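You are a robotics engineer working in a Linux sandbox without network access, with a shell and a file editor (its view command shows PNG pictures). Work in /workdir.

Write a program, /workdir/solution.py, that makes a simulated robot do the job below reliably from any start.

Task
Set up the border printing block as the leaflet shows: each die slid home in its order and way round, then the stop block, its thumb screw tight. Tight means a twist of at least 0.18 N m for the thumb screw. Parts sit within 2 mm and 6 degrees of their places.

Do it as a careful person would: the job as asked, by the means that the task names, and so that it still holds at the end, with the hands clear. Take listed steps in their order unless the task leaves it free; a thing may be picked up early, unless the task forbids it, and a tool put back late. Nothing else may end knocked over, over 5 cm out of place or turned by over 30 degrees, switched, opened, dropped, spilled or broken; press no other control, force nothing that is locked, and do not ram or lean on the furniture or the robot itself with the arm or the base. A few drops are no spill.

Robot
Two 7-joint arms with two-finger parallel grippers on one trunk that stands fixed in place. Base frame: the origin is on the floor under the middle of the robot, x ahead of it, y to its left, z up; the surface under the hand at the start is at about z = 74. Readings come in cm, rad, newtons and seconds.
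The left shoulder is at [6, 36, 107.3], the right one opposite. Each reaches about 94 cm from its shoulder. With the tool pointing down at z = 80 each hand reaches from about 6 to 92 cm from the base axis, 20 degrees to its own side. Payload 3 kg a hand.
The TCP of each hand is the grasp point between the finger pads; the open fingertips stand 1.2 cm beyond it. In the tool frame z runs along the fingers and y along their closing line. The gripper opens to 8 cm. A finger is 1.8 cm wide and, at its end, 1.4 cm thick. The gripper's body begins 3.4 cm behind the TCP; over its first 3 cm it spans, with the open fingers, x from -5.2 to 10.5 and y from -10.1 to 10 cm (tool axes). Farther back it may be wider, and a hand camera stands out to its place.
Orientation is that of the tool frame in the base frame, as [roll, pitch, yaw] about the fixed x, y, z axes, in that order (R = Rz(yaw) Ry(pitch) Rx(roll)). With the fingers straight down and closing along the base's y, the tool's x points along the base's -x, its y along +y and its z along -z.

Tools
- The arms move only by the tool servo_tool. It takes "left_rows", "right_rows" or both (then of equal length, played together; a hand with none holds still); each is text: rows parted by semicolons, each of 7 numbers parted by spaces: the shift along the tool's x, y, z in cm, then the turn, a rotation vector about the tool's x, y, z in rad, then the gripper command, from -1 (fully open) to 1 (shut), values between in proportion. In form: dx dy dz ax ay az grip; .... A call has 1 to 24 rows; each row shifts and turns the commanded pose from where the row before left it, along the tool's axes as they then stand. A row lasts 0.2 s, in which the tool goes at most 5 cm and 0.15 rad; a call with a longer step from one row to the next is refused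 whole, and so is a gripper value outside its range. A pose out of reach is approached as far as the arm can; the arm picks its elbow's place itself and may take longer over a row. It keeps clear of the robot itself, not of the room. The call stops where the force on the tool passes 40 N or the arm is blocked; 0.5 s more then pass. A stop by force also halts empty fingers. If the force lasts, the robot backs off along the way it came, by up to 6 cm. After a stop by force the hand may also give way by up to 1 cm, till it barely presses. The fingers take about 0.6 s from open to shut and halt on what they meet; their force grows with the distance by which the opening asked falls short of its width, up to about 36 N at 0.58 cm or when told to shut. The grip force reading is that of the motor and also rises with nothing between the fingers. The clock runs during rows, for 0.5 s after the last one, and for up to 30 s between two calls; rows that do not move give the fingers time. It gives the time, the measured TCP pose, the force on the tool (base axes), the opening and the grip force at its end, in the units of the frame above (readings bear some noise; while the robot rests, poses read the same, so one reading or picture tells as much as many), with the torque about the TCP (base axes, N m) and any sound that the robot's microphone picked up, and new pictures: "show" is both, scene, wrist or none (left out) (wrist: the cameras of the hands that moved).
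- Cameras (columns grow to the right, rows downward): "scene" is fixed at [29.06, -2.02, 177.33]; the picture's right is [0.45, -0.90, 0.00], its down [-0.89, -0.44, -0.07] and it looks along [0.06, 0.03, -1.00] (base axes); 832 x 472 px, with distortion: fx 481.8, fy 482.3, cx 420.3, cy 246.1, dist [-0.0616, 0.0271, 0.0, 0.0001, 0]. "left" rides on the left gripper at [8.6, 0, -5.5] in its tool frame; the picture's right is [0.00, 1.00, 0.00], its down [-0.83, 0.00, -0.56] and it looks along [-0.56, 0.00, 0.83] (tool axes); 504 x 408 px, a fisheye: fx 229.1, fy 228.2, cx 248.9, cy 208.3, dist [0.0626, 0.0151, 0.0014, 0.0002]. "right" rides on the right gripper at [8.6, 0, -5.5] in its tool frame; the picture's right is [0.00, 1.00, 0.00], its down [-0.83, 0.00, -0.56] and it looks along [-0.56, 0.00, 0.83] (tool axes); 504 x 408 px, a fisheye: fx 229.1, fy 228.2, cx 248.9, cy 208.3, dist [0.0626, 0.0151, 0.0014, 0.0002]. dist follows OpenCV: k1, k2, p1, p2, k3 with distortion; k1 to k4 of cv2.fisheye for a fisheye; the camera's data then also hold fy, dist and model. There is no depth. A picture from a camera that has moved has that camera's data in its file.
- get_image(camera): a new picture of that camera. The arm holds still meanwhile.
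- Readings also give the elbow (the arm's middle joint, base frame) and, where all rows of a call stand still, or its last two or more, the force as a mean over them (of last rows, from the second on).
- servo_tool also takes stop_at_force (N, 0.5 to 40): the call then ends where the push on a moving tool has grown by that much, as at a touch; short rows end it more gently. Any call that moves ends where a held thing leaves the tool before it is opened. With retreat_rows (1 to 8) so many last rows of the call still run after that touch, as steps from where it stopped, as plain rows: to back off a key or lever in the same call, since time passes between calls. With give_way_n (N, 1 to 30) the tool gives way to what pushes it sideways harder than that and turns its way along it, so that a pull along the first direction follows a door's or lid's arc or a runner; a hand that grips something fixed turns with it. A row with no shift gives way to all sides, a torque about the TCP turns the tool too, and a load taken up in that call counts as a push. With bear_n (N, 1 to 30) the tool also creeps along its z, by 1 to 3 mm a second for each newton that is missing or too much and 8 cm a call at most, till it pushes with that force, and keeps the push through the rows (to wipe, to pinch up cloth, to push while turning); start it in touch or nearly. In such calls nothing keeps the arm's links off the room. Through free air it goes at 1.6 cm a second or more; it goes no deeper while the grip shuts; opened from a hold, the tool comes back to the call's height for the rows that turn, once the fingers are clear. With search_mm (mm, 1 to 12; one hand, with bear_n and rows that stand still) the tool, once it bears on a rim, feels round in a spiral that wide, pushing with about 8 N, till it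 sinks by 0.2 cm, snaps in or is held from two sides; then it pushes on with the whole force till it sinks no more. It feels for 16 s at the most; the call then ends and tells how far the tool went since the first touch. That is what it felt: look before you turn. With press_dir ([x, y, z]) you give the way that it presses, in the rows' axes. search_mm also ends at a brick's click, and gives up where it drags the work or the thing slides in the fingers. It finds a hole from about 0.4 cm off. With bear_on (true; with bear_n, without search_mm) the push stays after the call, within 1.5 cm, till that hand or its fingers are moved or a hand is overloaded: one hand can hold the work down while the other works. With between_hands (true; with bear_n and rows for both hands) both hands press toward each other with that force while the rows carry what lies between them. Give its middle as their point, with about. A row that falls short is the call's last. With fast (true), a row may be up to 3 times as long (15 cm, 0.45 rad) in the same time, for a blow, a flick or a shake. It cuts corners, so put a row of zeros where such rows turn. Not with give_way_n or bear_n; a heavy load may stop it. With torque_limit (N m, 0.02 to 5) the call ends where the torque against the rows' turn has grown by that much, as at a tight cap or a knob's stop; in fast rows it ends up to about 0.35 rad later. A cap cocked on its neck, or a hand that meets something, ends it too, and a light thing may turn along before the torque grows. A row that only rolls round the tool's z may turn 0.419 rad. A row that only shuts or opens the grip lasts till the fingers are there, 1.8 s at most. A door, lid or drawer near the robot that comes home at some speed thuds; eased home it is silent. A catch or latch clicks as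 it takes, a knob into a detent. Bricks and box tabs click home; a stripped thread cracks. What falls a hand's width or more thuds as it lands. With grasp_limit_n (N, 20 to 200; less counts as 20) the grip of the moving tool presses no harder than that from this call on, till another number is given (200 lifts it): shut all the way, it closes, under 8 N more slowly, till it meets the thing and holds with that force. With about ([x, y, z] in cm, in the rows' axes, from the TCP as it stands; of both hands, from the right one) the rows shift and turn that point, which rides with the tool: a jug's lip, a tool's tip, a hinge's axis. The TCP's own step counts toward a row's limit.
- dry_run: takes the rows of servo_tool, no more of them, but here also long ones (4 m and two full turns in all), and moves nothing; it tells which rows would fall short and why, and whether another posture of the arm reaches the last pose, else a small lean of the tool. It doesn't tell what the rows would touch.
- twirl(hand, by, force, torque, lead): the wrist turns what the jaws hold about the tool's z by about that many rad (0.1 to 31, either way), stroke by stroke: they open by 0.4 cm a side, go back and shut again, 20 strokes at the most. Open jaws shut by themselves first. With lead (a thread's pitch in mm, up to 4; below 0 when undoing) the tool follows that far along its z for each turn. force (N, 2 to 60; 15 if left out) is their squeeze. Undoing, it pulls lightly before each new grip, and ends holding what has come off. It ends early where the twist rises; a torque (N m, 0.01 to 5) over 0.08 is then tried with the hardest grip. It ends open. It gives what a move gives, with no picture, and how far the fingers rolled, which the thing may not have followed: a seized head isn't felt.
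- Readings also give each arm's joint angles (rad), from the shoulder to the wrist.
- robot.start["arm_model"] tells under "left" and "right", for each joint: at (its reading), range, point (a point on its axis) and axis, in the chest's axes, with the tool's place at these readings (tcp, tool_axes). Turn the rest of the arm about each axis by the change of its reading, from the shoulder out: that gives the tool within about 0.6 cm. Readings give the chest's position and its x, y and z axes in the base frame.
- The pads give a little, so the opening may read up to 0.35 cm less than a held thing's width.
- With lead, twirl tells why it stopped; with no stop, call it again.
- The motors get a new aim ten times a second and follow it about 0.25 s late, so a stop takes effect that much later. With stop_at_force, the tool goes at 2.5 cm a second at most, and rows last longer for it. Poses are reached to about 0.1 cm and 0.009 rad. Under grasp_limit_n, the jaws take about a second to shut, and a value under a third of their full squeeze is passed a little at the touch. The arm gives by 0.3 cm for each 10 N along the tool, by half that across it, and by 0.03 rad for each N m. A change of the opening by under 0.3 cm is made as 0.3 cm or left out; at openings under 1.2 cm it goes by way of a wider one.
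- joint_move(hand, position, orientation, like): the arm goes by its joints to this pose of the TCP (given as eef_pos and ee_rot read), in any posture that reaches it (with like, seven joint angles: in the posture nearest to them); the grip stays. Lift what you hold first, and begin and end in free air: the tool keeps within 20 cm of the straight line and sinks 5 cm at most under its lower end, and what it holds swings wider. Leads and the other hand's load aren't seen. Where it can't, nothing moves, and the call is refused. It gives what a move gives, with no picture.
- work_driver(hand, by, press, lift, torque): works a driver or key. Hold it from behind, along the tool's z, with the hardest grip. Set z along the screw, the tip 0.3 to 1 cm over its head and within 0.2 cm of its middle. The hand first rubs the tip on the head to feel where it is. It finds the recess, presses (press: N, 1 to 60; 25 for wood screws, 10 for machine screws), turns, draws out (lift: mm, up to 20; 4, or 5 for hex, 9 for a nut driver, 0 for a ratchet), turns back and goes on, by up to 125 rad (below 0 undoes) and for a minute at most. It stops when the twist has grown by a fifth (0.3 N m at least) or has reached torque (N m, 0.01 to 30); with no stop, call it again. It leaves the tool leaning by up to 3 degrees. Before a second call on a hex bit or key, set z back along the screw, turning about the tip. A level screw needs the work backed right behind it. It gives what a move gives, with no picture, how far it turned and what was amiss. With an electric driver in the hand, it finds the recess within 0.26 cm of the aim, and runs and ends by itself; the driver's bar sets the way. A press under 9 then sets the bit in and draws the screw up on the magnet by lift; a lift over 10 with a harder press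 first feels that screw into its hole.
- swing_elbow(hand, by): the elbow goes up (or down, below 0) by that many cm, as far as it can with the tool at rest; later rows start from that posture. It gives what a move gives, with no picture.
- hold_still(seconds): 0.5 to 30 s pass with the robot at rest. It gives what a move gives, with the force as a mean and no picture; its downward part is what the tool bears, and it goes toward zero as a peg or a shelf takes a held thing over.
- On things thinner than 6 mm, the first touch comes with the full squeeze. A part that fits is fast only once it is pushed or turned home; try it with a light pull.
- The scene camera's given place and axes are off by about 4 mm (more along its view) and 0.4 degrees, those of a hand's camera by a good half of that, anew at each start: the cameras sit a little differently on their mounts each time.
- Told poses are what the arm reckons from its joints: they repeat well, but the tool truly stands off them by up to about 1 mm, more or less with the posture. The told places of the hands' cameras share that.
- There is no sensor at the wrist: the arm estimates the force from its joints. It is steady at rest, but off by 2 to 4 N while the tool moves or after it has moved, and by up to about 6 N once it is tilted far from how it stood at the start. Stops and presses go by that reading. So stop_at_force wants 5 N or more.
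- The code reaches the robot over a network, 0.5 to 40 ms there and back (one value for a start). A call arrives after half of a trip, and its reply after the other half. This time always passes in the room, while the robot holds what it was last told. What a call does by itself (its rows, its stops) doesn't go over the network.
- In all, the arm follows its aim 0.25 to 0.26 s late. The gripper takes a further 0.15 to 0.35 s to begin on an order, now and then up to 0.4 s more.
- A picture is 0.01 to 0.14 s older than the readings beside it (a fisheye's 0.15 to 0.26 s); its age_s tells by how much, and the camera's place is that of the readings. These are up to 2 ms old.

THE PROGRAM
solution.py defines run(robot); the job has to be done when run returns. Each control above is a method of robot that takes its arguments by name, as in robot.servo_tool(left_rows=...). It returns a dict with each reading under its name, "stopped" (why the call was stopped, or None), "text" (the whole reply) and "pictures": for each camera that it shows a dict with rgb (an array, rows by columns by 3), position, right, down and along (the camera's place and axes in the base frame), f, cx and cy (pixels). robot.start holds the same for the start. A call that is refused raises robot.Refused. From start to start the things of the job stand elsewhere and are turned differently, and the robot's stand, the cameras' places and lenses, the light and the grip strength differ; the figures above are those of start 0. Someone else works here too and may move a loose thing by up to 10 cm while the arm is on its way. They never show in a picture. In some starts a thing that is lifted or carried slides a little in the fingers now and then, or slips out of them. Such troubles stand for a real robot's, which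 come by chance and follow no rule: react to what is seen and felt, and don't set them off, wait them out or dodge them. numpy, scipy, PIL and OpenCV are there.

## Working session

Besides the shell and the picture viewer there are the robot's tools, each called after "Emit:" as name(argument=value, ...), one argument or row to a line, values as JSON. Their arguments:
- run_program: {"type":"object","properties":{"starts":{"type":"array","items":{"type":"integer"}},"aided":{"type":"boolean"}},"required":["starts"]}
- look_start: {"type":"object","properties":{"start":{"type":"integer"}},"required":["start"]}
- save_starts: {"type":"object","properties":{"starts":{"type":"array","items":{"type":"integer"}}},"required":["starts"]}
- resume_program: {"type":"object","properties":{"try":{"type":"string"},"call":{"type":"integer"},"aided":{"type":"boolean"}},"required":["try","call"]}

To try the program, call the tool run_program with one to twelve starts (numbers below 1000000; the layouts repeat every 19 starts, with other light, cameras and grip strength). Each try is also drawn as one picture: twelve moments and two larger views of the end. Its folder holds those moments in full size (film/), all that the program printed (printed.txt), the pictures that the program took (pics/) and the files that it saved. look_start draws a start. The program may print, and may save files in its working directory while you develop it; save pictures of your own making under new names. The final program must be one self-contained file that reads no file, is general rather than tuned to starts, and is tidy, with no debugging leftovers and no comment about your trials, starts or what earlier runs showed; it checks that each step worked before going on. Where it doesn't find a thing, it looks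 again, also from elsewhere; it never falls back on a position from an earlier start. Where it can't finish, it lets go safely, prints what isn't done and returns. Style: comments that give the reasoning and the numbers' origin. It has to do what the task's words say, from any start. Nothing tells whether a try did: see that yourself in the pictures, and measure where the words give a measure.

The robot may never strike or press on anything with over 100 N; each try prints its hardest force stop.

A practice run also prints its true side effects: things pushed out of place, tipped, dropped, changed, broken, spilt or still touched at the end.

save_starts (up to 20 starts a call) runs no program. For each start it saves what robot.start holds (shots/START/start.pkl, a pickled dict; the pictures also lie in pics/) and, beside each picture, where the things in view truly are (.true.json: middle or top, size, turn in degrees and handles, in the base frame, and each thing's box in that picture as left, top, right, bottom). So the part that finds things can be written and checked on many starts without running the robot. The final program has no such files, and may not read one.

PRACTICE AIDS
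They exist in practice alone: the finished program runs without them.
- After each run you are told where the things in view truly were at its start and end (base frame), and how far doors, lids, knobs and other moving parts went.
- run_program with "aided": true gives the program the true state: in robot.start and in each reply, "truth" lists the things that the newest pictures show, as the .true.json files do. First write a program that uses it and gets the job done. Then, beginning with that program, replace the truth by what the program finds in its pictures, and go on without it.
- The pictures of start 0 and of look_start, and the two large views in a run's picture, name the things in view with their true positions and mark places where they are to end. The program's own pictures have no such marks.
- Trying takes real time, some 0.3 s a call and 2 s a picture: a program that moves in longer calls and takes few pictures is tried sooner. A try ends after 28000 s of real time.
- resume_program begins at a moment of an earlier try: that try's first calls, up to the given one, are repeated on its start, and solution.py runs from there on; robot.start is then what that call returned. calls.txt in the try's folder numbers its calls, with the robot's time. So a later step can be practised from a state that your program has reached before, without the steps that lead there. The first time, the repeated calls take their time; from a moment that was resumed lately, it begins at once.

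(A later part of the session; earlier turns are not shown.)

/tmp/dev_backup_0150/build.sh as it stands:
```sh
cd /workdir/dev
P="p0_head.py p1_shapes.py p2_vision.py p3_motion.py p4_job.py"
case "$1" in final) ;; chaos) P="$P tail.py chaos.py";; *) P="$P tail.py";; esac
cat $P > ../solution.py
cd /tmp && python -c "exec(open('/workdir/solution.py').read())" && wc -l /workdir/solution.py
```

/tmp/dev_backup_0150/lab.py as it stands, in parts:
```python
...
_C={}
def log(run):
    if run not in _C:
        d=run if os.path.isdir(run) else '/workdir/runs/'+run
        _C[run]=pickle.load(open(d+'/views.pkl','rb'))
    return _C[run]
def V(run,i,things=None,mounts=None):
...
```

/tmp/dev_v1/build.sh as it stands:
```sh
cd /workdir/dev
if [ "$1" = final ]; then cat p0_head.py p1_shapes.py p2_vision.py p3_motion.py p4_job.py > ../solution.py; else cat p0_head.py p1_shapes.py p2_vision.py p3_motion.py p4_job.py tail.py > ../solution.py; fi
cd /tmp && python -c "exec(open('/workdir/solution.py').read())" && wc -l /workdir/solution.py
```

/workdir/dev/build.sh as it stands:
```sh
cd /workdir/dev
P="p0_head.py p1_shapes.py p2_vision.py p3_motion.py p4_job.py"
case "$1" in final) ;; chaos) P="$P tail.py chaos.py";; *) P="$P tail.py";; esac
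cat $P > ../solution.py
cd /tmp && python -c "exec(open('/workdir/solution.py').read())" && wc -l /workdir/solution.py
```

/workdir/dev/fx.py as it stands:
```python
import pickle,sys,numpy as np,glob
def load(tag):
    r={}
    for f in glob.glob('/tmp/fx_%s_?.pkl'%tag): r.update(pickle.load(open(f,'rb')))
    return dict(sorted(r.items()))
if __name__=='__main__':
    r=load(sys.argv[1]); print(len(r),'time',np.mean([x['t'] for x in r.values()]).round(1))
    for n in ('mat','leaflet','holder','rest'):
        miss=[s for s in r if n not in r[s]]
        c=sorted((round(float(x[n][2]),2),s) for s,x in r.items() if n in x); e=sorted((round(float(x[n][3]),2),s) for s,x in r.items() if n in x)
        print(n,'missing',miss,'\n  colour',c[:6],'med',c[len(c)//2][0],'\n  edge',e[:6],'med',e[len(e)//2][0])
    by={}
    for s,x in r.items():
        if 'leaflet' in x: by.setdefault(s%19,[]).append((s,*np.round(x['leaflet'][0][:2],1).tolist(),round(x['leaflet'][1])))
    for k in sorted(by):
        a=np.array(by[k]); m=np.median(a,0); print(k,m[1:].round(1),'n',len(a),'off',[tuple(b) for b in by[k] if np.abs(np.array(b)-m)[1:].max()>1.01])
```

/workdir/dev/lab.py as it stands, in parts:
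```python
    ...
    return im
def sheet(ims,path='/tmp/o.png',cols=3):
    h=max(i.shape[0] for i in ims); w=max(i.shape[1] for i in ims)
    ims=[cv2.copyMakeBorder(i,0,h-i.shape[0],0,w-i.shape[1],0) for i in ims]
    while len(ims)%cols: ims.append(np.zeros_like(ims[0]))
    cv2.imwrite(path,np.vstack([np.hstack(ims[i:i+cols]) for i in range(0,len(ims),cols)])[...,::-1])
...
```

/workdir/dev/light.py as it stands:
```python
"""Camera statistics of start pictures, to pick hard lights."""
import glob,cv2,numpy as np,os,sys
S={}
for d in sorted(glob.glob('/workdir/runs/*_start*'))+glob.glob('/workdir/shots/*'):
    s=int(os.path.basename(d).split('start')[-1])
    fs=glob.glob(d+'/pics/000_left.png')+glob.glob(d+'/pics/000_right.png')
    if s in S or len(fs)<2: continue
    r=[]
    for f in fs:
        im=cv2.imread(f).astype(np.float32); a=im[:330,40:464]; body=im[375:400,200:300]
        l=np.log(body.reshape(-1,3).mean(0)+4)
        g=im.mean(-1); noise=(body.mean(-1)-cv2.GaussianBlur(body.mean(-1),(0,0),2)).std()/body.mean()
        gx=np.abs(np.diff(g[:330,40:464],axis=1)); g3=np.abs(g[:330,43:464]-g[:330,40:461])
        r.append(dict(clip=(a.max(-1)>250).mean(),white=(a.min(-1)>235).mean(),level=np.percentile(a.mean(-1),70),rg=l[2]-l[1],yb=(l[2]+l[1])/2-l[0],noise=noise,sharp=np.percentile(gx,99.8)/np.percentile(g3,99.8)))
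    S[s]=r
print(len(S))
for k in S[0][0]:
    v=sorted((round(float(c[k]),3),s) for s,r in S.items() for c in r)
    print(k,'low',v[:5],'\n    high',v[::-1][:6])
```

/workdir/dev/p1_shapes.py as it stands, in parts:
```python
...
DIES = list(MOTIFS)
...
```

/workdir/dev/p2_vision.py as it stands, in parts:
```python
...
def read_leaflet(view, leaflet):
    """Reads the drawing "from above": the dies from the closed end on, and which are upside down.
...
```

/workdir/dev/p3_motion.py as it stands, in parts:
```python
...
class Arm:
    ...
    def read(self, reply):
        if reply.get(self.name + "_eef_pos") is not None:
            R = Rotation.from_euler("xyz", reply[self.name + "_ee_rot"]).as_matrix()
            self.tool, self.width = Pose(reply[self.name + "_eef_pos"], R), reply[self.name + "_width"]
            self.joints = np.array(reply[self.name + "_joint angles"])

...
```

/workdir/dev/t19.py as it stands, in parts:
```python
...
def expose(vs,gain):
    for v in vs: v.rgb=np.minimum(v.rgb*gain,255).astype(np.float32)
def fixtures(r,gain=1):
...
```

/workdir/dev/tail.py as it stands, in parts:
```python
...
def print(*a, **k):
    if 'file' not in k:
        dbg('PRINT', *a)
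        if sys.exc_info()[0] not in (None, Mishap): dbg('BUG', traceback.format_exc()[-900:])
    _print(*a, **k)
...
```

```bash
cd /workdir; cat > dev/t20.py <<'EOF'
"""read_leaflet under more exposure"""
import sys
exec(open('/workdir/dev/lab.py').read())
for d in sorted(glob.glob('/workdir/runs/0[23]*_start*'))[int(sys.argv[1])::2]:
    try: L=log(d)
    except Exception: continue
    idx=[i for i,e in enumerate(L) if 'read_order' in e.get('by','')]
    if idx:
        out=[]
        for g in (1,1.2,1.45):
            v=V(d,idx[0],mounts=dict(L[idx[0]]['mounts'])); v.rgb=np.minimum(v.rgb*g,255).astype(np.float32); v.clipped=v.rgb.max(-1)>250
            o=read_leaflet(v,v.things['leaflet'])
            out.append('ok' if o==[(n,False) for n in DIES] else str(o))
        if len(idx)>1 or out!=['ok']*3: print(d[-11:],len(idx),out,round(float(v.clipped.mean()),2),flush=True)
        else: print('.',end='',flush=True)
    _C.clear()
EOF
(timeout 500 python3 dev/t20.py 0 >/tmp/a0 & timeout 500 python3 dev/t20.py 1 >/tmp/a1; wait); cat /tmp/a0 /tmp/a1
sed -i 's/    for v in vs: v.rgb=np.minimum(v.rgb\*gain,255).astype(np.float32)/    for v in vs: v.rgb=np.minimum(v.rgb*gain,255).astype(np.float32); v.clipped=v.rgb.max(-1)>250/' dev/t19.py; grep -n "v.clipped" dev/t19.py
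rm -f /tmp/fx_g*; L=102,3,82,37,69,106,104,30,97,65,13,42;  (timeout 500 python3 dev/t19.py 0 g 1.15 $L & timeout 500 python3 dev/t19.py 1 g 1.15 $L; wait); python3 dev/fx.py g | head -13
```

```text
......................................029_start82 1 ['ok', 'ok', 'None'] 0.61
......13:    for v in vs: v.rgb=np.minimum(v.rgb*gain,255).astype(np.float32); v.clipped=v.rgb.max(-1)>250
12 time 15.1
mat missing [] 
  colour [(0.48, 65), (0.48, 106), (0.54, 37), (0.59, 30), (0.59, 97), (0.63, 104)] med 0.64 
  edge [(0.21, 102), (0.24, 104), (0.29, 13), (0.3, 30), (0.3, 69), (0.32, 42)] med 0.32
leaflet missing [106] 
  colour [(0.29, 37), (0.32, 104), (0.35, 82), (0.39, 102), (0.4, 3), (0.41, 65)] med 0.41 
  edge [(0.3, 37), (0.31, 69), (0.33, 102), (0.35, 42), (0.39, 65), (0.4, 3)] med 0.4
holder missing [] 
  colour [(0.36, 104), (0.51, 42), (0.52, 102), (0.54, 37), (0.61, 106), (0.63, 3)] med 0.63 
  edge [(0.28, 102), (0.28, 106), (0.29, 3), (0.3, 42), (0.31, 69), (0.34, 37)] med 0.37
rest missing [] 
  colour [(0.6, 3), (0.61, 102), (0.66, 106), (0.72, 69), (0.74, 30), (0.74, 104)] med 0.76 
  edge [(0.29, 106), (0.3, 102), (0.39, 30), (0.4, 104), (0.43, 69), (0.47, 3)] med 0.47
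```

Emit:
save_starts(
  starts=[220,221,222,223,224,225,226,227,228,229,230,231,232,233,234,235,236,237,238,239],
)

```text
shots/220: start.pkl, pics/000_scene.true.json, pics/000_right.true.json, pics/000_left.true.json
shots/221: start.pkl, pics/000_scene.true.json, pics/000_right.true.json, pics/000_left.true.json
shots/222: start.pkl, pics/000_scene.true.json, pics/000_right.true.json, pics/000_left.true.json
shots/223: start.pkl, pics/000_scene.true.json, pics/000_right.true.json, pics/000_left.true.json
shots/224: start.pkl, pics/000_scene.true.json, pics/000_right.true.json, pics/000_left.true.json
shots/225: start.pkl, pics/000_scene.true.json, pics/000_right.true.json, pics/000_left.true.json
shots/226: start.pkl, pics/000_scene.true.json, pics/000_right.true.json, pics/000_left.true.json
shots/227: start.pkl, pics/000_scene.true.json, pics/000_right.true.json, pics/000_left.true.json
shots/228: start.pkl, pics/000_scene.true.json, pics/000_right.true.json, pics/000_left.true.json
shots/229: start.pkl, pics/000_scene.true.json, pics/000_right.true.json, pics/000_left.true.json
shots/230: start.pkl, pics/000_scene.true.json, pics/000_right.true.json, pics/000_left.true.json
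shots/231: start.pkl, pics/000_scene.true.json, pics/000_right.true.json, pics/000_left.true.json
shots/232: start.pkl, pics/000_scene.true.json, pics/000_right.true.json, pics/000_left.true.json
shots/233: start.pkl, pics/000_scene.true.json, pics/000_right.true.json, pics/000_left.true.json
shots/234: start.pkl, pics/000_scene.true.json, pics/000_right.true.json, pics/000_left.true.json
shots/235: start.pkl, pics/000_scene.true.json, pics/000_right.true.json, pics/000_left.true.json
shots/236: start.pkl, pics/000_scene.true.json, pics/000_right.true.json, pics/000_left.true.json
shots/237: start.pkl, pics/000_scene.true.json, pics/000_right.true.json, pics/000_left.true.json
shots/238: start.pkl, pics/000_scene.true.json, pics/000_right.true.json, pics/000_left.true.json
shots/239: start.pkl, pics/000_scene.true.json, pics/000_right.true.json, pics/000_left.true.json
```

Emit:
save_starts(
  starts=[240,241,242,243,244,245,246,247,248,249,250,251,252,253,254,255,256,257,258,259],
)

```text
shots/240: start.pkl, pics/000_scene.true.json, pics/000_right.true.json, pics/000_left.true.json
shots/241: start.pkl, pics/000_scene.true.json, pics/000_right.true.json, pics/000_left.true.json
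shots/242: start.pkl, pics/000_scene.true.json, pics/000_right.true.json, pics/000_left.true.json
shots/243: start.pkl, pics/000_scene.true.json, pics/000_right.true.json, pics/000_left.true.json
shots/244: start.pkl, pics/000_scene.true.json, pics/000_right.true.json, pics/000_left.true.json
shots/245: start.pkl, pics/000_scene.true.json, pics/000_right.true.json, pics/000_left.true.json
shots/246: start.pkl, pics/000_scene.true.json, pics/000_right.true.json, pics/000_left.true.json
shots/247: start.pkl, pics/000_scene.true.json, pics/000_right.true.json, pics/000_left.true.json
shots/248: start.pkl, pics/000_scene.true.json, pics/000_right.true.json, pics/000_left.true.json
shots/249: start.pkl, pics/000_scene.true.json, pics/000_right.true.json, pics/000_left.true.json
shots/250: start.pkl, pics/000_scene.true.json, pics/000_right.true.json, pics/000_left.true.json
shots/251: start.pkl, pics/000_scene.true.json, pics/000_right.true.json, pics/000_left.true.json
shots/252: start.pkl, pics/000_scene.true.json, pics/000_right.true.json, pics/000_left.true.json
shots/253: start.pkl, pics/000_scene.true.json, pics/000_right.true.json, pics/000_left.true.json
shots/254: start.pkl, pics/000_scene.true.json, pics/000_right.true.json, pics/000_left.true.json
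shots/255: start.pkl, pics/000_scene.true.json, pics/000_right.true.json, pics/000_left.true.json
shots/256: start.pkl, pics/000_scene.true.json, pics/000_right.true.json, pics/000_left.true.json
shots/257: start.pkl, pics/000_scene.true.json, pics/000_right.true.json, pics/000_left.true.json
shots/258: start.pkl, pics/000_scene.true.json, pics/000_right.true.json, pics/000_left.true.json
shots/259: start.pkl, pics/000_scene.true.json, pics/000_right.true.json, pics/000_left.true.json
```

Emit:
save_starts(
  starts=[260,261,262,263,264,265,266,267,268,269,270,271,272,273,274,275,276,277,278,279],
)

```text
shots/260: start.pkl, pics/000_scene.true.json, pics/000_right.true.json, pics/000_left.true.json
shots/261: start.pkl, pics/000_scene.true.json, pics/000_right.true.json, pics/000_left.true.json
shots/262: start.pkl, pics/000_scene.true.json, pics/000_right.true.json, pics/000_left.true.json
shots/263: start.pkl, pics/000_scene.true.json, pics/000_right.true.json, pics/000_left.true.json
shots/264: start.pkl, pics/000_scene.true.json, pics/000_right.true.json, pics/000_left.true.json
shots/265: start.pkl, pics/000_scene.true.json, pics/000_right.true.json, pics/000_left.true.json
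shots/266: start.pkl, pics/000_scene.true.json, pics/000_right.true.json, pics/000_left.true.json
shots/267: start.pkl, pics/000_scene.true.json, pics/000_right.true.json, pics/000_left.true.json
shots/268: start.pkl, pics/000_scene.true.json, pics/000_right.true.json, pics/000_left.true.json
shots/269: start.pkl, pics/000_scene.true.json, pics/000_right.true.json, pics/000_left.true.json
shots/270: start.pkl, pics/000_scene.true.json, pics/000_right.true.json, pics/000_left.true.json
shots/271: start.pkl, pics/000_scene.true.json, pics/000_right.true.json, pics/000_left.true.json
shots/272: start.pkl, pics/000_scene.true.json, pics/000_right.true.json, pics/000_left.true.json
shots/273: start.pkl, pics/000_scene.true.json, pics/000_right.true.json, pics/000_left.true.json
shots/274: start.pkl, pics/000_scene.true.json, pics/000_right.true.json, pics/000_left.true.json
shots/275: start.pkl, pics/000_scene.true.json, pics/000_right.true.json, pics/000_left.true.json
shots/276: start.pkl, pics/000_scene.true.json, pics/000_right.true.json, pics/000_left.true.json
shots/277: start.pkl, pics/000_scene.true.json, pics/000_right.true.json, pics/000_left.true.json
shots/278: start.pkl, pics/000_scene.true.json, pics/000_right.true.json, pics/000_left.true.json
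shots/279: start.pkl, pics/000_scene.true.json, pics/000_right.true.json, pics/000_left.true.json
```

Emit:
save_starts(
  starts=[280,281,282,283,284,285,286,287,288,289,290,291,292,293,294,295,296,297,298,299],
)

```text
shots/280: start.pkl, pics/000_scene.true.json, pics/000_right.true.json, pics/000_left.true.json
shots/281: start.pkl, pics/000_scene.true.json, pics/000_right.true.json, pics/000_left.true.json
shots/282: start.pkl, pics/000_scene.true.json, pics/000_right.true.json, pics/000_left.true.json
shots/283: start.pkl, pics/000_scene.true.json, pics/000_right.true.json, pics/000_left.true.json
shots/284: start.pkl, pics/000_scene.true.json, pics/000_right.true.json, pics/000_left.true.json
shots/285: start.pkl, pics/000_scene.true.json, pics/000_right.true.json, pics/000_left.true.json
shots/286: start.pkl, pics/000_scene.true.json, pics/000_right.true.json, pics/000_left.true.json
shots/287: start.pkl, pics/000_scene.true.json, pics/000_right.true.json, pics/000_left.true.json
shots/288: start.pkl, pics/000_scene.true.json, pics/000_right.true.json, pics/000_left.true.json
shots/289: start.pkl, pics/000_scene.true.json, pics/000_right.true.json, pics/000_left.true.json
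shots/290: start.pkl, pics/000_scene.true.json, pics/000_right.true.json, pics/000_left.true.json
shots/291: start.pkl, pics/000_scene.true.json, pics/000_right.true.json, pics/000_left.true.json
shots/292: start.pkl, pics/000_scene.true.json, pics/000_right.true.json, pics/000_left.true.json
shots/293: start.pkl, pics/000_scene.true.json, pics/000_right.true.json, pics/000_left.true.json
shots/294: start.pkl, pics/000_scene.true.json, pics/000_right.true.json, pics/000_left.true.json
shots/295: start.pkl, pics/000_scene.true.json, pics/000_right.true.json, pics/000_left.true.json
shots/296: start.pkl, pics/000_scene.true.json, pics/000_right.true.json, pics/000_left.true.json
shots/297: start.pkl, pics/000_scene.true.json, pics/000_right.true.json, pics/000_left.true.json
shots/298: start.pkl, pics/000_scene.true.json, pics/000_right.true.json, pics/000_left.true.json
shots/299: start.pkl, pics/000_scene.true.json, pics/000_right.true.json, pics/000_left.true.json
```

```bash
cd /workdir; python3 dev/light.py; python3 - <<'EOF'
import io,contextlib
with contextlib.redirect_stdout(io.StringIO()): exec(open('/workdir/dev/light.py').read())
N=[s for s in S if s>=200]
pick=[]
def top(f,n):
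    for s in sorted(N,key=f,reverse=True):
        if s not in pick and n: pick.append(s); n-=1
top(lambda s:max(c['level'] for c in S[s]),3); top(lambda s:min(c['level'] for c in S[s]),2); top(lambda s:S[s][1]['level'],1)
top(lambda s:-min(c['level'] for c in S[s]),2); top(lambda s:-max(c['level'] for c in S[s]),1)
top(lambda s:max(c['yb'] for c in S[s]),1); top(lambda s:-min(c['yb'] for c in S[s]),1); top(lambda s:-max(c['sharp'] for c in S[s]),1)
print(pick,[s%19 for s in pick])
M=np.zeros((3*165,8*212,3),np.uint8)
for i,s in enumerate(pick):
    for j,h in enumerate(('left','right')):
        im=cv2.resize(cv2.imread(f'/workdir/shots/{s}/pics/000_{h}.png')[:330,40:464],(212,165),interpolation=cv2.INTER_AREA)
        cv2.putText(im,str(s),(4,16),0,0.5,(0,0,255),1); k=2*i+j; M[k//8*165:(k//8+1)*165,k%8*212:(k%8+1)*212]=im
cv2.imwrite('/tmp/o.png',M)
EOF
sh dev/build.sh; cat dev/sum.sh
```

```text
201
clip low [(0.0, 0), (0.0, 2), (0.0, 4), (0.0, 5), (0.0, 6)] 
    high [(0.349, 202), (0.346, 69), (0.327, 296), (0.32, 106), (0.319, 12), (0.313, 280)]
white low [(0.0, 0), (0.0, 2), (0.0, 4), (0.0, 5), (0.0, 5)] 
    high [(0.095, 104), (0.08, 205), (0.065, 85), (0.06, 102), (0.059, 55), (0.055, 230)]
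level low [(116.0, 71), (121.333, 6), (121.333, 33), (128.667, 95), (129.333, 32)] 
    high [(229.333, 12), (229.0, 69), (228.333, 296), (227.333, 106), (222.667, 230), (220.667, 37)]
rg low [(-0.111, 68), (-0.109, 243), (-0.086, 11), (-0.079, 85), (-0.052, 10)] 
    high [(0.325, 105), (0.152, 229), (0.131, 210), (0.128, 219), (0.122, 95), (0.122, 33)]
yb low [(-0.119, 243), (-0.111, 11), (-0.085, 68), (-0.079, 10), (-0.068, 85)] 
    high [(0.358, 105), (0.199, 229), (0.199, 219), (0.193, 45), (0.189, 240), (0.183, 286)]
noise low [(0.004, 37), (0.004, 55), (0.004, 60), (0.004, 69), (0.005, 5)] 
    high [(0.171, 240), (0.17, 212), (0.151, 254), (0.149, 249), (0.122, 92), (0.118, 17)]
sharp low [(0.387, 59), (0.39, 26), (0.39, 260), (0.393, 26), (0.395, 70)] 
    high [(1.019, 1), (1.0, 1), (0.708, 285), (0.69, 57), (0.679, 81), (0.666, 213)]
[296, 230, 202, 298, 231, 232, 217, 258, 265, 219, 243, 291] [11, 2, 12, 13, 3, 4, 8, 11, 18, 10, 15, 6]
2162 /workdir/solution.py
cd /workdir/runs
for d in $(ls -d ${1}_start*); do echo "== $d"; grep -E "STOPPED|BUG|Trouble|CHAOS|Not in|joint_move|SOUND|search|put_down" $d/dev.txt | grep -vE "changed by as much|twist at the wrist" | cut -c1-170; grep -E "\] twirl" $d/dev.txt | awk '{printf "%s ", $4} END {print ""}'; grep check_all $d/dev.txt | tail -1 | python3 -c "
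import sys,re
for l in sys.stdin: print('check', [float(x) for x in re.findall(r'\[(-?[\d.]+),',l)])"; done
```

View /tmp/o.png

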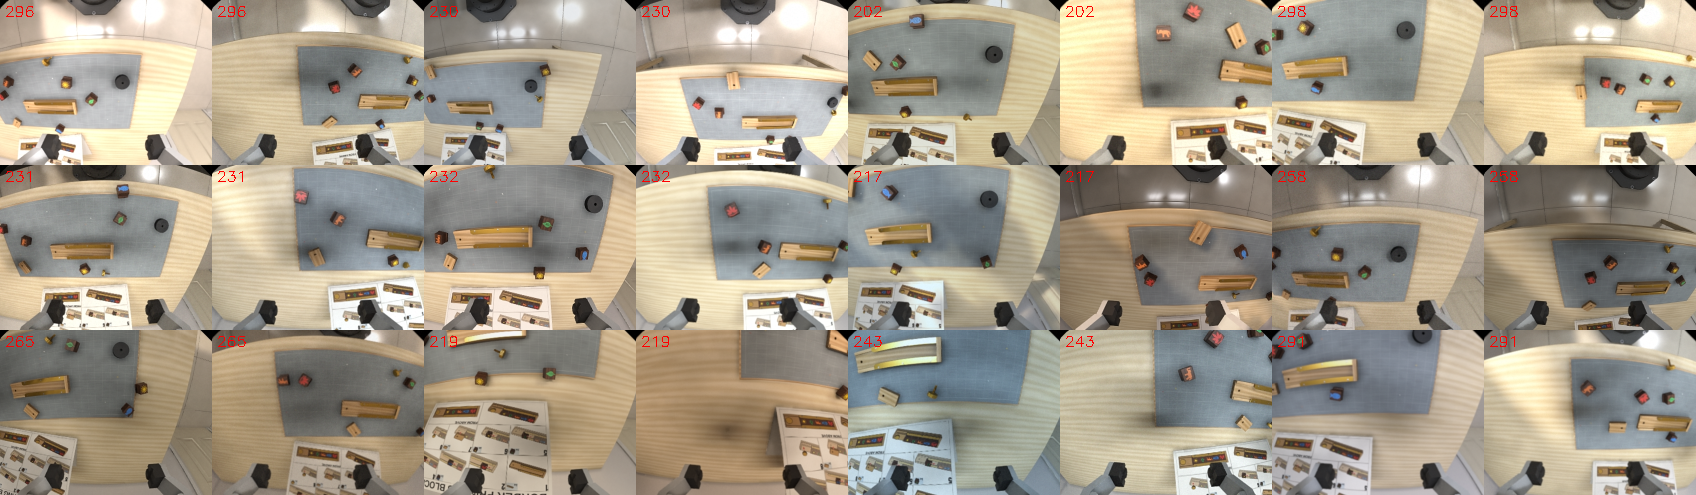

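Emit:
run_program(
  starts=[102,296,230,202,298,231,217,258,265,219,243,291],
  aided=true,
)

```text
start 102: the program ran to its end; ended at 977 s after 405 calls; force stops 0; side effects: none; picture: runs/040_start102/film.png
truly, at the start (base frame, cm): lotus die middle [46.9, -34.4, 76.2], turned -70.0 degrees; fish die middle [71.2, 11.1, 76.2], turned 24.0 degrees; elephant die middle [57.3, -24.2, 76.2], turned -124.0 degrees; leaf die middle [68.8, 0.0, 76.2], turned 115.0 degrees; sun die middle [70.2, -7.0, 76.2], turned -68.0 degrees; stop block middle [49.0, -15.3, 75.5], turned 111.0 degrees; thumb screw middle [50.2, -1.7, 76.1], turned -1.0 degrees; screw rest middle [49.5, 24.0, 75.7], turned -90.0 degrees; die holder middle [59.5, -4.0, 76.0], turned -90.0 degrees; grey project board middle [56.5, -4.0, 74.4], turned -90.0 degrees; printing block leaflet middle [89.4, -8.7, 87.3], turned -87.0 degrees
truly, at the end (base frame, cm): lotus die middle [59.6, 6.0, 77.6], turned -89.0 degrees; fish die middle [59.6, 2.8, 77.6], turned -89.0 degrees; elephant die middle [59.7, -0.4, 77.6], turned -89.0 degrees; leaf die middle [59.7, -3.6, 77.6], turned -89.0 degrees; sun die middle [59.8, -6.8, 77.6], turned -89.0 degrees; stop block middle [59.8, -11.4, 76.9], turned -90.0 degrees; thumb screw middle [59.8, -12.8, 77.1], turned 86.0 degrees; screw rest middle [49.5, 24.0, 75.7], turned -90.0 degrees
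The leaflet shows: lotus, fish, elephant, leaf, sun
The block is set up.
clock 977.0 calls 405 views 79

start 296: the program ran to its end; ended at 965 s after 411 calls; force stops 0; side effects: none; picture: runs/040_start296/film.png
truly, at the start (base frame, cm): lotus die middle [58.6, -35.7, 76.2], turned -161.0 degrees; fish die middle [76.8, -12.1, 76.2], turned 45.0 degrees; elephant die middle [52.6, -29.4, 76.2], turned -36.0 degrees; leaf die middle [61.1, 3.5, 76.2], turned 46.0 degrees; sun die middle [54.5, -4.5, 76.2], turned -100.0 degrees; stop block middle [75.1, -36.3, 75.5], turned 139.0 degrees; thumb screw middle [46.4, -9.6, 76.1], turned 124.0 degrees; screw rest middle [54.5, 14.0, 75.7], turned -90.0 degrees; die holder middle [64.5, -14.0, 76.0], turned -90.0 degrees; grey project board middle [61.5, -14.0, 74.4], turned -90.0 degrees
truly, at the end (base frame, cm): lotus die middle [64.6, -4.0, 77.6], turned -90.0 degrees; fish die middle [64.6, -7.2, 77.6], turned -90.0 degrees; elephant die middle [64.6, -10.4, 77.6], turned -90.0 degrees; leaf die middle [64.7, -13.6, 77.6], turned -90.0 degrees; sun die middle [64.6, -16.8, 77.6], turned -90.0 degrees; stop block middle [64.7, -21.3, 76.9], turned -90.0 degrees; thumb screw middle [64.7, -22.8, 77.1], turned 86.0 degrees
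The leaflet shows: lotus, fish, elephant, leaf, sun
The block is set up.
clock 965.4 calls 411 views 78

start 230: the program ran to its end; ended at 972 s after 425 calls; force stops 0; side effects: none; picture: runs/040_start230/film.png
truly, at the start (base frame, cm): lotus die middle [54.8, -21.9, 76.2], turned 46.0 degrees; fish die middle [77.2, 18.6, 76.2], turned -119.0 degrees; elephant die middle [59.1, -14.4, 76.2], turned -1.0 degrees; leaf die middle [75.8, 8.3, 76.2], turned -15.0 degrees; sun die middle [48.3, 38.9, 76.2], turned -71.0 degrees; stop block middle [46.2, -8.5, 75.5], turned 8.0 degrees; thumb screw middle [59.4, 36.8, 76.1], turned -132.0 degrees; screw rest middle [54.5, 34.0, 75.7], turned -90.0 degrees; grey project board middle [61.5, 6.0, 74.4], turned -90.0 degrees; die holder middle [64.5, 6.0, 76.0], turned -90.0 degrees
truly, at the end (base frame, cm): lotus die middle [64.3, 16.0, 77.6], turned -91.0 degrees; fish die middle [64.3, 12.8, 77.6], turned -91.0 degrees; elephant die middle [64.1, 9.6, 77.6], turned -91.0 degrees; leaf die middle [64.0, 6.4, 77.6], turned -91.0 degrees; sun die middle [64.0, 3.2, 77.6], turned -92.0 degrees; stop block middle [63.8, -1.4, 76.9], turned -91.0 degrees; thumb screw middle [63.8, -2.8, 77.1], turned 62.0 degrees; screw rest middle [54.6, 34.0, 75.7], turned -90.0 degrees
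The leaflet shows: lotus, fish, elephant, leaf, sun
The block is set up.
clock 972.5 calls 425 views 82

start 202: the program ran to its end; ended at 1025 s after 432 calls; force stops 0; side effects: none; picture: runs/040_start202/film.png
truly, at the start (base frame, cm): lotus die middle [41.0, -29.7, 76.2], turned 66.0 degrees; fish die middle [35.6, -1.7, 76.2], turned -90.0 degrees; elephant die middle [46.1, -36.1, 76.2], turned 92.0 degrees; leaf die middle [46.5, -8.8, 76.2], turned 130.0 degrees; sun die middle [64.9, -10.2, 76.2], turned 105.0 degrees; stop block middle [45.0, -17.9, 75.5], turned 38.0 degrees; thumb screw middle [67.7, 13.2, 76.1], turned 53.0 degrees; screw rest middle [44.5, 19.0, 75.7], turned -90.0 degrees; die holder middle [54.5, -9.0, 76.0], turned -90.0 degrees; grey project board middle [51.5, -9.0, 74.4], turned -90.0 degrees; printing block leaflet middle [82.2, -12.2, 87.3], turned -87.0 degrees
truly, at the end (base frame, cm): lotus die middle [54.2, 1.3, 77.6], turned -90.0 degrees; fish die middle [54.2, -1.9, 77.6], turned -90.0 degrees; elephant die middle [54.2, -5.1, 77.6], turned -90.0 degrees; leaf die middle [54.2, -8.3, 77.6], turned -90.0 degrees; sun die middle [54.2, -11.5, 77.6], turned 90.0 degrees; stop block middle [54.2, -16.1, 76.9], turned -89.0 degrees; thumb screw middle [54.2, -17.5, 77.1], turned 110.0 degrees; screw rest middle [44.6, 19.0, 75.7], turned -90.0 degrees
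The leaflet shows: lotus, fish, elephant, leaf, sun
The block is set up.
clock 1024.8 calls 432 views 82

start 298: the program ran to its end; ended at 990 s after 424 calls; force stops 0; side effects: none; picture: runs/040_start298/film.png
truly, at the start (base frame, cm): lotus die middle [53.8, -20.1, 76.2], turned 174.0 degrees; fish die middle [71.5, 6.1, 76.2], turned 63.0 degrees; elephant die middle [56.4, -14.4, 76.2], turned -16.0 degrees; leaf die middle [52.0, -4.9, 76.2], turned 161.0 degrees; sun die middle [52.3, 6.3, 76.2], turned -132.0 degrees; stop block middle [58.3, -29.0, 75.3], turned 8.0 degrees; thumb screw middle [41.8, 14.3, 75.6], turned -151.0 degrees; screw rest middle [54.5, 34.0, 75.7], turned -90.0 degrees; die holder middle [64.5, 6.0, 76.0], turned -90.0 degrees; grey project board middle [61.5, 6.0, 74.4], turned -90.0 degrees; printing block leaflet middle [95.0, -0.3, 87.3], turned -99.0 degrees
truly, at the end (base frame, cm): lotus die middle [64.6, 16.7, 77.6], turned -90.0 degrees; fish die middle [64.6, 13.5, 77.6], turned -90.0 degrees; elephant die middle [64.6, 10.3, 77.6], turned -90.0 degrees; leaf die middle [64.6, 7.1, 77.6], turned -90.0 degrees; sun die middle [64.6, 3.9, 77.6], turned -90.0 degrees; stop block middle [64.6, -0.6, 76.9], turned -90.0 degrees; thumb screw middle [64.6, -2.1, 77.1], turned 104.0 degrees; screw rest middle [54.6, 34.0, 75.7], turned -90.0 degrees
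The leaflet shows: lotus, fish, elephant, leaf, sun
The block is set up.
clock 990.1 calls 424 views 81

start 231: the program ran to its end; ended at 1074 s after 420 calls; force stops 0; side effects: none; picture: runs/040_start231/film.png
truly, at the start (base frame, cm): lotus die middle [38.2, -35.6, 76.2], turned -104.0 degrees; fish die middle [29.3, 9.9, 76.1], turned -82.0 degrees; elephant die middle [44.2, -25.6, 76.2], turned 155.0 degrees; leaf die middle [38.1, 9.4, 76.2], turned -120.0 degrees; sun die middle [57.4, -3.3, 76.2], turned 117.0 degrees; stop block middle [56.7, -31.5, 75.5], turned -156.0 degrees; thumb screw middle [59.4, 5.1, 76.1], turned 83.0 degrees; die holder middle [49.5, -4.0, 76.0], turned -90.0 degrees; grey project board middle [46.5, -4.0, 74.4], turned -90.0 degrees; screw rest middle [39.5, 24.0, 75.7], turned -90.0 degrees; printing block leaflet middle [78.2, -5.2, 87.3], turned -84.0 degrees
truly, at the end (base frame, cm): lotus die middle [49.5, 6.4, 77.6], turned -90.0 degrees; fish die middle [49.5, 3.2, 77.6], turned -90.0 degrees; elephant die middle [49.5, 0.0, 77.6], turned -90.0 degrees; leaf die middle [49.4, -3.2, 77.6], turned -90.0 degrees; sun die middle [49.5, -6.4, 77.6], turned 90.0 degrees; stop block middle [49.4, -10.9, 76.9], turned -91.0 degrees; thumb screw middle [49.4, -12.4, 77.1], turned 84.0 degrees; screw rest middle [39.5, 24.0, 75.7], turned -90.0 degrees
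The leaflet shows: lotus, fish, elephant, leaf, sun
Trouble: the screw slipped out
The block is set up.
clock 1074.0 calls 420 views 81

start 217: the program ran to its end; ended at 1331 s after 571 calls; force stops 0; side effects: none; picture: runs/040_start217/film.png
truly, at the start (base frame, cm): lotus die middle [62.2, -32.5, 76.2], turned 149.0 degrees; fish die middle [51.7, -3.9, 76.2], turned 39.0 degrees; elephant die middle [56.0, -34.6, 76.2], turned -58.0 degrees; leaf die middle [74.8, 25.6, 76.2], turned 115.0 degrees; sun die middle [77.8, -7.6, 76.2], turned 148.0 degrees; stop block middle [46.9, -18.4, 75.5], turned -22.0 degrees; thumb screw middle [71.1, 2.0, 76.1], turned 116.0 degrees; screw rest middle [54.5, 24.0, 75.7], turned -90.0 degrees; die holder middle [64.5, -4.0, 76.0], turned -90.0 degrees; grey project board middle [61.5, -4.0, 74.4], turned -90.0 degrees; printing block leaflet middle [95.4, -10.0, 87.3], turned -86.0 degrees
truly, at the end (base frame, cm): lotus die middle [64.7, 5.7, 77.6], turned -89.0 degrees; fish die middle [64.8, 2.5, 77.6], turned -89.0 degrees; elephant die middle [64.8, -0.7, 77.6], turned -89.0 degrees; leaf die middle [64.8, -3.9, 77.6], turned -89.0 degrees; sun die middle [64.9, -7.1, 77.6], turned 91.0 degrees; stop block middle [64.9, -11.6, 76.9], turned -89.0 degrees; thumb screw middle [64.9, -13.1, 77.1], turned -6.0 degrees; screw rest middle [54.6, 24.0, 75.7], turned -90.0 degrees
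The leaflet shows: lotus, fish, elephant, leaf, sun
Trouble: the lotus slipped out
Trouble: the stop slipped out
Trouble: the screw slipped out
The block is set up.
clock 1331.3 calls 571 views 102

start 258: the program ran to its end; ended at 949 s after 427 calls; force stops 0; side effects: none; picture: runs/040_start258/film.png
truly, at the start (base frame, cm): lotus die middle [58.6, -35.7, 76.2], turned -161.0 degrees; fish die middle [76.8, -12.1, 76.2], turned 45.0 degrees; elephant die middle [52.6, -29.4, 76.2], turned -36.0 degrees; leaf die middle [61.1, 3.5, 76.2], turned 46.0 degrees; sun die middle [54.5, -4.5, 76.2], turned -99.0 degrees; stop block middle [75.1, -36.3, 75.5], turned 139.0 degrees; thumb screw middle [46.4, -9.6, 76.1], turned 124.0 degrees; screw rest middle [54.5, 14.0, 75.7], turned -90.0 degrees; grey project board middle [61.5, -14.0, 74.4], turned -90.0 degrees; die holder middle [64.5, -14.0, 76.0], turned -90.0 degrees
truly, at the end (base frame, cm): lotus die middle [64.7, -4.2, 77.6], turned -90.0 degrees; fish die middle [64.7, -7.5, 77.6], turned -90.0 degrees; elephant die middle [64.7, -10.7, 77.6], turned -90.0 degrees; leaf die middle [64.7, -13.9, 77.6], turned -90.0 degrees; sun die middle [64.7, -17.1, 77.6], turned -90.0 degrees; stop block middle [64.7, -21.6, 76.9], turned -91.0 degrees; thumb screw middle [64.7, -23.0, 77.1], turned 88.0 degrees
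The leaflet shows: lotus, fish, elephant, leaf, sun
Trouble: the lotus slipped out
Trouble: the stop slipped out
The block is set up.
clock 949.1 calls 427 views 82

start 265: the program ran to its end; ended at 987 s after 444 calls; force stops 0; side effects: none; picture: runs/040_start265/film.png
truly, at the start (base frame, cm): lotus die middle [45.0, -28.1, 76.2], turned -34.0 degrees; fish die middle [64.0, 27.4, 76.2], turned -37.0 degrees; elephant die middle [44.8, -34.8, 76.2], turned -86.0 degrees; leaf die middle [42.7, 9.6, 76.2], turned 158.0 degrees; sun die middle [56.1, 31.5, 75.9], turned 13.0 degrees; stop block middle [63.6, -9.5, 75.5], turned 43.0 degrees; thumb screw middle [39.5, 3.4, 76.1], turned 118.0 degrees; screw rest middle [44.5, 24.0, 75.7], turned -90.0 degrees; die holder middle [54.5, -4.0, 76.0], turned -90.0 degrees; grey project board middle [51.5, -4.0, 74.4], turned -90.0 degrees; printing block leaflet middle [83.2, -14.8, 87.3], turned -101.0 degrees
truly, at the end (base frame, cm): lotus die middle [54.5, 6.2, 77.6], turned -90.0 degrees; fish die middle [54.5, 3.0, 77.6], turned -90.0 degrees; elephant die middle [54.5, -0.2, 77.6], turned -90.0 degrees; leaf die middle [54.5, -3.4, 77.6], turned -90.0 degrees; sun die middle [54.5, -6.6, 77.6], turned -90.0 degrees; stop block middle [54.5, -11.1, 76.9], turned -90.0 degrees; thumb screw middle [54.5, -12.5, 77.1], turned 62.0 degrees; screw rest middle [44.5, 24.0, 75.7], turned -90.0 degrees
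The leaflet shows: lotus, fish, elephant, leaf, sun
Trouble: the sun has slid too far in the fingers
The block is set up.
clock 986.5 calls 444 views 84

start 219: the program ran to its end; ended at 804 s after 697 calls; force stops 0; side effects: none; picture: runs/040_start219/film.png
truly, at the start (base frame, cm): lotus die middle [43.0, -22.9, 76.2], turned 176.0 degrees; fish die middle [25.5, 19.0, 76.2], turned 81.0 degrees; elephant die middle [42.0, -15.8, 76.2], turned -142.0 degrees; leaf die middle [57.5, 24.4, 76.2], turned 180.0 degrees; sun die middle [58.7, 4.0, 76.1], turned -105.0 degrees; stop block middle [28.4, 2.1, 75.5], turned 179.0 degrees; thumb screw middle [51.2, 10.2, 76.1], turned -84.0 degrees; printing block leaflet middle [75.7, 3.1, 87.3], turned -92.0 degrees; die holder middle [44.5, 6.0, 76.0], turned -90.0 degrees; grey project board middle [41.5, 6.0, 74.4], turned -90.0 degrees; screw rest middle [34.5, 34.0, 75.7], turned -90.0 degrees
truly, at the end (base frame, cm): fish die middle [44.5, 13.9, 77.6], turned -90.0 degrees; elephant die middle [44.5, 10.7, 77.6], turned -90.0 degrees; leaf die middle [44.5, 7.5, 77.6], turned -90.0 degrees; sun die middle [44.5, 4.3, 77.6], turned -90.0 degrees; stop block middle [44.5, -0.2, 76.9], turned -90.0 degrees; thumb screw middle [34.6, 4.0, 76.1], turned 0.0 degrees; screw rest middle [34.5, 34.0, 75.7], turned -90.0 degrees
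The leaflet shows: lotus, fish, elephant, leaf, sun
Trouble: the lotus slipped out
Trouble: the stop slipped out
Trouble: the screw slipped out
Trouble: the left arm was stopped: stopped in row 19 (left hand): the arm was blocked (hand on something outside); the commanded pose is now the measured one
Trouble: there is no place to put the screw down
Trouble: there is no place to put the screw down
Trouble: there is no place to put the screw down
Trouble: there is no place to put the screw down
Trouble: there is no place to put the screw down
Trouble: there is no place to put the screw down
Trouble: there is no place to put the screw down
Trouble: there is no place to put the screw down
Trouble: there is no place to put the screw down
Trouble: there is no place to put the screw down
Trouble: there is no place to put the screw down
Trouble: there is no place to put the screw down
Trouble: there is no place to put the screw down
Not in place or not tight: screw
clock 804.3 calls 697 views 91

start 243: the program ran to its end; ended at 1148 s after 495 calls; force stops 0; side effects: none; picture: runs/040_start243/film.png
truly, at the start (base frame, cm): lotus die middle [32.1, -13.3, 76.2], turned 150.0 degrees; fish die middle [32.5, 7.5, 76.2], turned 146.0 degrees; elephant die middle [41.4, -19.4, 76.2], turned 22.0 degrees; leaf die middle [27.4, -1.8, 76.2], turned -164.0 degrees; sun die middle [25.4, 9.7, 76.2], turned -140.0 degrees; stop block middle [55.3, 2.3, 75.5], turned -119.0 degrees; thumb screw middle [54.4, 15.5, 76.1], turned 154.0 degrees; die holder middle [44.5, 6.0, 76.0], turned -90.0 degrees; printing block leaflet middle [75.2, 0.3, 87.3], turned -83.0 degrees; grey project board middle [41.5, 6.0, 74.4], turned -90.0 degrees; screw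 rest middle [34.5, 34.0, 75.7], turned -90.0 degrees
truly, at the end (base frame, cm): lotus die middle [44.8, 16.1, 77.6], turned -90.0 degrees; fish die middle [44.8, 12.9, 77.6], turned -90.0 degrees; elephant die middle [44.8, 9.7, 77.6], turned -90.0 degrees; leaf die middle [44.8, 6.5, 77.6], turned -90.0 degrees; sun die middle [44.7, 3.2, 77.6], turned 90.0 degrees; stop block middle [44.7, -1.3, 76.9], turned -91.0 degrees; thumb screw middle [44.7, -2.7, 77.1], turned 87.0 degrees; screw rest middle [34.6, 34.0, 75.7], turned -90.0 degrees
The leaflet shows: lotus, fish, elephant, leaf, sun
Trouble: the elephant slipped out
Trouble: the stop slipped out
Trouble: the stop slipped out
The block is set up.
clock 1147.9 calls 495 views 95

start 291: the program ran to its end; ended at 1087 s after 490 calls; force stops 0; side effects: none; picture: runs/040_start291/film.png
truly, at the start (base frame, cm): lotus die middle [50.6, -11.5, 76.2], turned -47.0 degrees; fish die middle [65.9, 6.3, 76.2], turned -103.0 degrees; elephant die middle [48.7, -27.9, 76.2], turned 135.0 degrees; leaf die middle [50.0, -1.6, 76.2], turned 19.0 degrees; sun die middle [40.5, 29.9, 76.2], turned -103.0 degrees; stop block middle [61.7, -17.9, 75.5], turned 90.0 degrees; thumb screw middle [39.5, -4.1, 76.1], turned -60.0 degrees; die holder middle [59.5, 1.0, 76.0], turned -90.0 degrees; screw rest middle [49.5, 29.0, 75.7], turned -90.0 degrees; grey project board middle [56.5, 1.0, 74.4], turned -90.0 degrees; printing block leaflet middle [90.5, -5.3, 87.3], turned -93.0 degrees
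truly, at the end (base frame, cm): lotus die middle [59.3, 12.4, 77.6], turned -90.0 degrees; fish die middle [59.4, 9.2, 77.6], turned -90.0 degrees; elephant die middle [59.4, 6.0, 77.6], turned -90.0 degrees; leaf die middle [59.4, 2.8, 77.6], turned -90.0 degrees; sun die middle [59.4, -0.4, 77.6], turned -90.0 degrees; stop block middle [59.4, -4.9, 76.9], turned -90.0 degrees; thumb screw middle [59.4, -6.3, 77.1], turned 90.0 degrees; screw rest middle [49.5, 29.0, 75.7], turned -90.0 degrees
The leaflet shows: lotus, fish, elephant, leaf, sun
Trouble: the fish does not go down into the bay
The block is set up.
clock 1086.7 calls 490 views 87
```

```bash
cd /workdir; n=$(grep -n "screw slipped" runs/040_start219/dev.txt | head -1 | cut -d: -f1); sed -n "$((n-12)),$((n+45))p" runs/040_start219/dev.txt | cut -c1-250
```

```text
[384 660] put_down  (0.2s)
[385 660] plan screw left direct True cost 0.0 open 2.9 tool [51.1, 9.41, 76.42] [-163.9, -0.2, -180.0] (0.0s)
[389 666] track_holder v79 holder [44.5, 8.15, 74.79] [-90.0, -0.0, -0.0] ERR [0.0, 0.07, -0.02] yaw -90.0 tilt 0 c 0.43 e 0.50 (0.6s)
[389 666] track v79 True screw [51.81, 9.64, 76.08] [-64.4, 90.0, -81.0] ERR [0.01, 0.04, -0.02] yaw -74.0 tilt 90 0.74 (1.0s)
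[390 666] plan screw left direct True cost 0.0 open 2.9 tool [50.94, 9.39, 76.33] [-163.4, 0.0, -180.0] (0.0s)
[392 670] JOINTS servo_tool left [2.368, -1.292, -1.81, 2.19, -1.477, 1.222, 1.656]
[393 670] track_holder v80 holder [44.49, 8.13, 74.79] [-89.9, 0.1, 0.0] ERR [-0.01, 0.05, -0.02] yaw -90.0 tilt 0 c 0.65 e 0.40 (0.6s)
[393 670] track v80 True screw [51.81, 9.64, 76.08] [-80.9, 90.0, -96.9] ERR [0.01, 0.04, -0.02] yaw -74.0 tilt 90 0.85 (1.4s)
[394 670] plan screw left direct True cost 0.0 open 2.9 tool [50.94, 9.39, 76.33] [-164.0, -0.0, -180.0] (0.0s)
[397 678] grip screw 0.45 at [50.9, 9.32, 76.36] (0.0s)
[401 686] JOINTS servo_tool left [2.061, -1.461, -2.04, 2.597, -1.909, 0.538, 0.168]
[401 686] STOPPED servo_tool stopped in row 21 (left hand): the held thing left the tool; the commanded pose is now the [[1.0, -1.9, -2.3], 0.0, [0.3, -1.0, 1.7], 4.17]
[401 686] PRINT Trouble: the screw slipped out
[403 691] recover  (0.0s)
[404 691] dry left hand would fall short: row 1 (row 1: joint 5, 6 at its end (1 is at the shoulder); short by 26.0 cm and 0.436 rad; another posture of the arm reaches the l
[405 691] dry left hand would fall short: row 1, 2 (row 1: joint 5, 6 at its end (1 is at the shoulder); short by 29.2 cm and 0.471 rad; another posture of the arm reaches th
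[406 691] dry left hand would fall short: row 2 (row 2: joint 5, 6 at its end (1 is at the shoulder); short by 27.9 cm and 0.489 rad; another posture of the arm reaches the l
[407 691] dry left hand would fall short: row 2, 3 (row 2: joint 5, 6 at its end (1 is at the shoulder); short by 30.8 cm and 0.524 rad; another posture of the arm reaches th
[408 691] dry left hand would fall short: row 1, 2 (row 1: joint 5, 6 at its end (1 is at the shoulder); short by 25.7 cm and 0.419 rad; another posture of the arm reaches th
[409 691] dry left hand would fall short: row 2 (row 2: joint 5, 6 at its end (1 is at the shoulder); short by 25.2 cm and 0.419 rad; another posture of the arm reaches the l
[410 691] dry left hand would fall short: row 2, 3 (row 2: joint 5, 6 at its end (1 is at the shoulder); short by 24.8 cm and 0.419 rad; another posture of the arm reaches th
[411 691] dry left hand would fall short: row 1, 2 (row 1: joint 5, 6 at its end (1 is at the shoulder); short by 29.8 cm and 0.471 rad; another posture of the arm reaches th
[412 691] dry left hand would fall short: row 2 (row 2: joint 5, 6 at its end (1 is at the shoulder); short by 27.5 cm and 0.489 rad; another posture of the arm reaches the l
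[413 691] dry left hand would fall short: row 2, 3 (row 2: joint 5, 6 at its end (1 is at the shoulder); short by 30.7 cm and 0.524 rad; another posture of the arm reaches th
[414 691] dry left hand would fall short: row 1, 2 (row 1: joint 5, 6 at its end (1 is at the shoulder); short by 32.6 cm and 0.489 rad; another posture of the arm reaches th
[415 691] dry left hand would fall short: row 2 (row 2: joint 5, 6 at its end (1 is at the shoulder); short by 29.2 cm and 0.524 rad; another posture of the arm reaches the l
[416 691] dry left hand would fall short: row 2, 3 (row 2: joint 5, 6 at its end (1 is at the shoulder); short by 33.6 cm and 0.576 rad; another posture of the arm reaches th
[417 691] dry left hand would fall short: row 1, 2 (row 1: joint 5, 6 at its end (1 is at the shoulder); short by 24.9 cm and 0.471 rad; another posture of the arm reaches th
[421 703] JOINTS servo_tool left [1.742, -0.719, -1.426, 2.136, -0.761, 1.248, 0.658]
[433 717] track_holder v81 holder [44.52, 8.08, 74.78] [-89.9, -0.1, -0.4] ERR [0.03, 0.01, -0.03] yaw -90.0 tilt 0 c 0.34 e 0.41 (4.8s)
[433 717] spot v81 screw [38.9, 1.1, 76.37] [-103.5, -0.0, -180.0] ERR [-0.0, -0.0, -0.03] yaw -80.0 tilt 180 0.77 (7.3s)
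[434 717] plan screw left direct True cost 0.4 open 1.7 tool [38.9, 1.1, 77.57] [76.5, 0.0, 180.0] (0.0s)
[437 734] JOINTS servo_tool left [2.597, -0.744, -1.84, 2.386, -1.054, 0.855, 0.588]
[438 734] track_holder v89 holder [44.49, 8.15, 74.8] [-89.8, 0.0, -0.0] ERR [-0.01, 0.08, -0.01] yaw -90.0 tilt 0 c 0.88 e 0.23 (0.7s)
[438 734] track v89 True screw [38.82, 1.18, 76.38] [-103.5, -0.0, -180.0] ERR [-0.08, 0.08, -0.02] yaw -80.0 tilt 180 0.76 (1.1s)
[439 734] plan screw left direct True cost 0.0 open 1.7 tool [38.82, 1.18, 77.58] [76.5, 0.0, 180.0] (0.0s)
[442 738] track_holder v90 holder [44.51, 8.14, 74.8] [-90.0, -0.0, -0.0] ERR [0.02, 0.06, -0.01] yaw -90.0 tilt 0 c 0.89 e 0.26 (0.7s)
[442 738] track v90 True screw [38.9, 1.18, 76.37] [-103.5, -0.0, -180.0] ERR [-0.0, 0.08, -0.03] yaw -80.0 tilt 180 0.75 (1.5s)
[443 738] plan screw left direct True cost 0.0 open 1.7 tool [38.9, 1.18, 77.57] [76.5, 0.0, 180.0] (0.0s)
[446 746] JOINTS servo_tool left [2.723, -0.963, -2.037, 2.32, -1.347, 0.852, -0.141]
[446 746] grip screw 0.45 at [38.83, 1.16, 77.69] (0.0s)
[450 755] STOPPED servo_tool stopped in row 19 (left hand): the arm was blocked (hand on something outside); the comman [[-0.7, -3.5, -2.9], 0.45, [0.3, -1.3, 0.7], 4.17]
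[450 755] PRINT Trouble: the left arm was stopped: stopped in row 19 (left hand): the arm was blocked (hand on something outside); the commanded pose is now the measured one
[451 755] dry left hand would fall short: row 2, 3 (row 2: joint 1, 5 at its end (1 is at the shoulder); short by 7.1 cm and 0.559 rad; another posture of the arm reaches the
[452 755] dry left hand would fall short: row 2, 3 (row 2: joint 1, 5 at its end (1 is at the shoulder); short by 6.9 cm and 0.541 rad; another posture of the arm reaches the
[453 755] dry left hand would fall short: row 2, 3 (row 2: joint 1, 5 at its end (1 is at the shoulder); short by 7.2 cm and 0.593 rad; another posture of the arm reaches the
[454 755] dry left hand would fall short: row 2, 3 (row 2: joint 1, 5 at its end (1 is at the shoulder); short by 6.9 cm and 0.524 rad; another posture of the arm reaches the
[455 755] dry left hand would fall short: row 2, 3 (row 2: joint 1, 5 at its end (1 is at the shoulder); short by 7.5 cm and 0.611 rad; another posture of the arm reaches the
[456 755] dry left hand would fall short: row 2, 3 (row 2: joint 1, 5 at its end (1 is at the shoulder); short by 6.9 cm and 0.489 rad; another posture of the arm reaches the
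[457 755] dry left hand would fall short: row 2, 3 (row 2: joint 1, 5 at its end (1 is at the shoulder); short by 7.1 cm and 0.559 rad; another posture of the arm reaches the
[458 755] dry left hand would fall short: row 2, 3 (row 2: joint 1, 5 at its end (1 is at the shoulder); short by 6.9 cm and 0.541 rad; another posture of the arm reaches the
[459 755] dry left hand would fall short: row 2, 3 (row 2: joint 1, 5 at its end (1 is at the shoulder); short by 7.2 cm and 0.593 rad; another posture of the arm reaches the
[460 755] dry left hand would fall short: row 2, 3 (row 2: joint 1, 5 at its end (1 is at the shoulder); short by 6.9 cm and 0.524 rad; another posture of the arm reaches the
[461 755] dry left hand would fall short: row 2, 3 (row 2: joint 1, 5 at its end (1 is at the shoulder); short by 7.5 cm and 0.611 rad; another posture of the arm reaches the
[462 755] dry left hand would fall short: row 2, 3 (row 2: joint 1, 5 at its end (1 is at the shoulder); short by 6.9 cm and 0.489 rad; another posture of the arm reaches the
[463 755] dry left hand would fall short: row 2, 3 (row 2: joint 1, 5 at its end (1 is at the shoulder); short by 7.1 cm and 0.559 rad; another posture of the arm reaches the
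[464 755] dry left hand would fall short: row 2, 3 (row 2: joint 1, 5 at its end (1 is at the shoulder); short by 6.9 cm and 0.541 rad; another posture of the arm reaches the
[465 755] dry left hand would fall short: row 2, 3 (row 2: joint 1, 5 at its end (1 is at the shoulder); short by 7.2 cm and 0.593 rad; another posture of the arm reaches the
```

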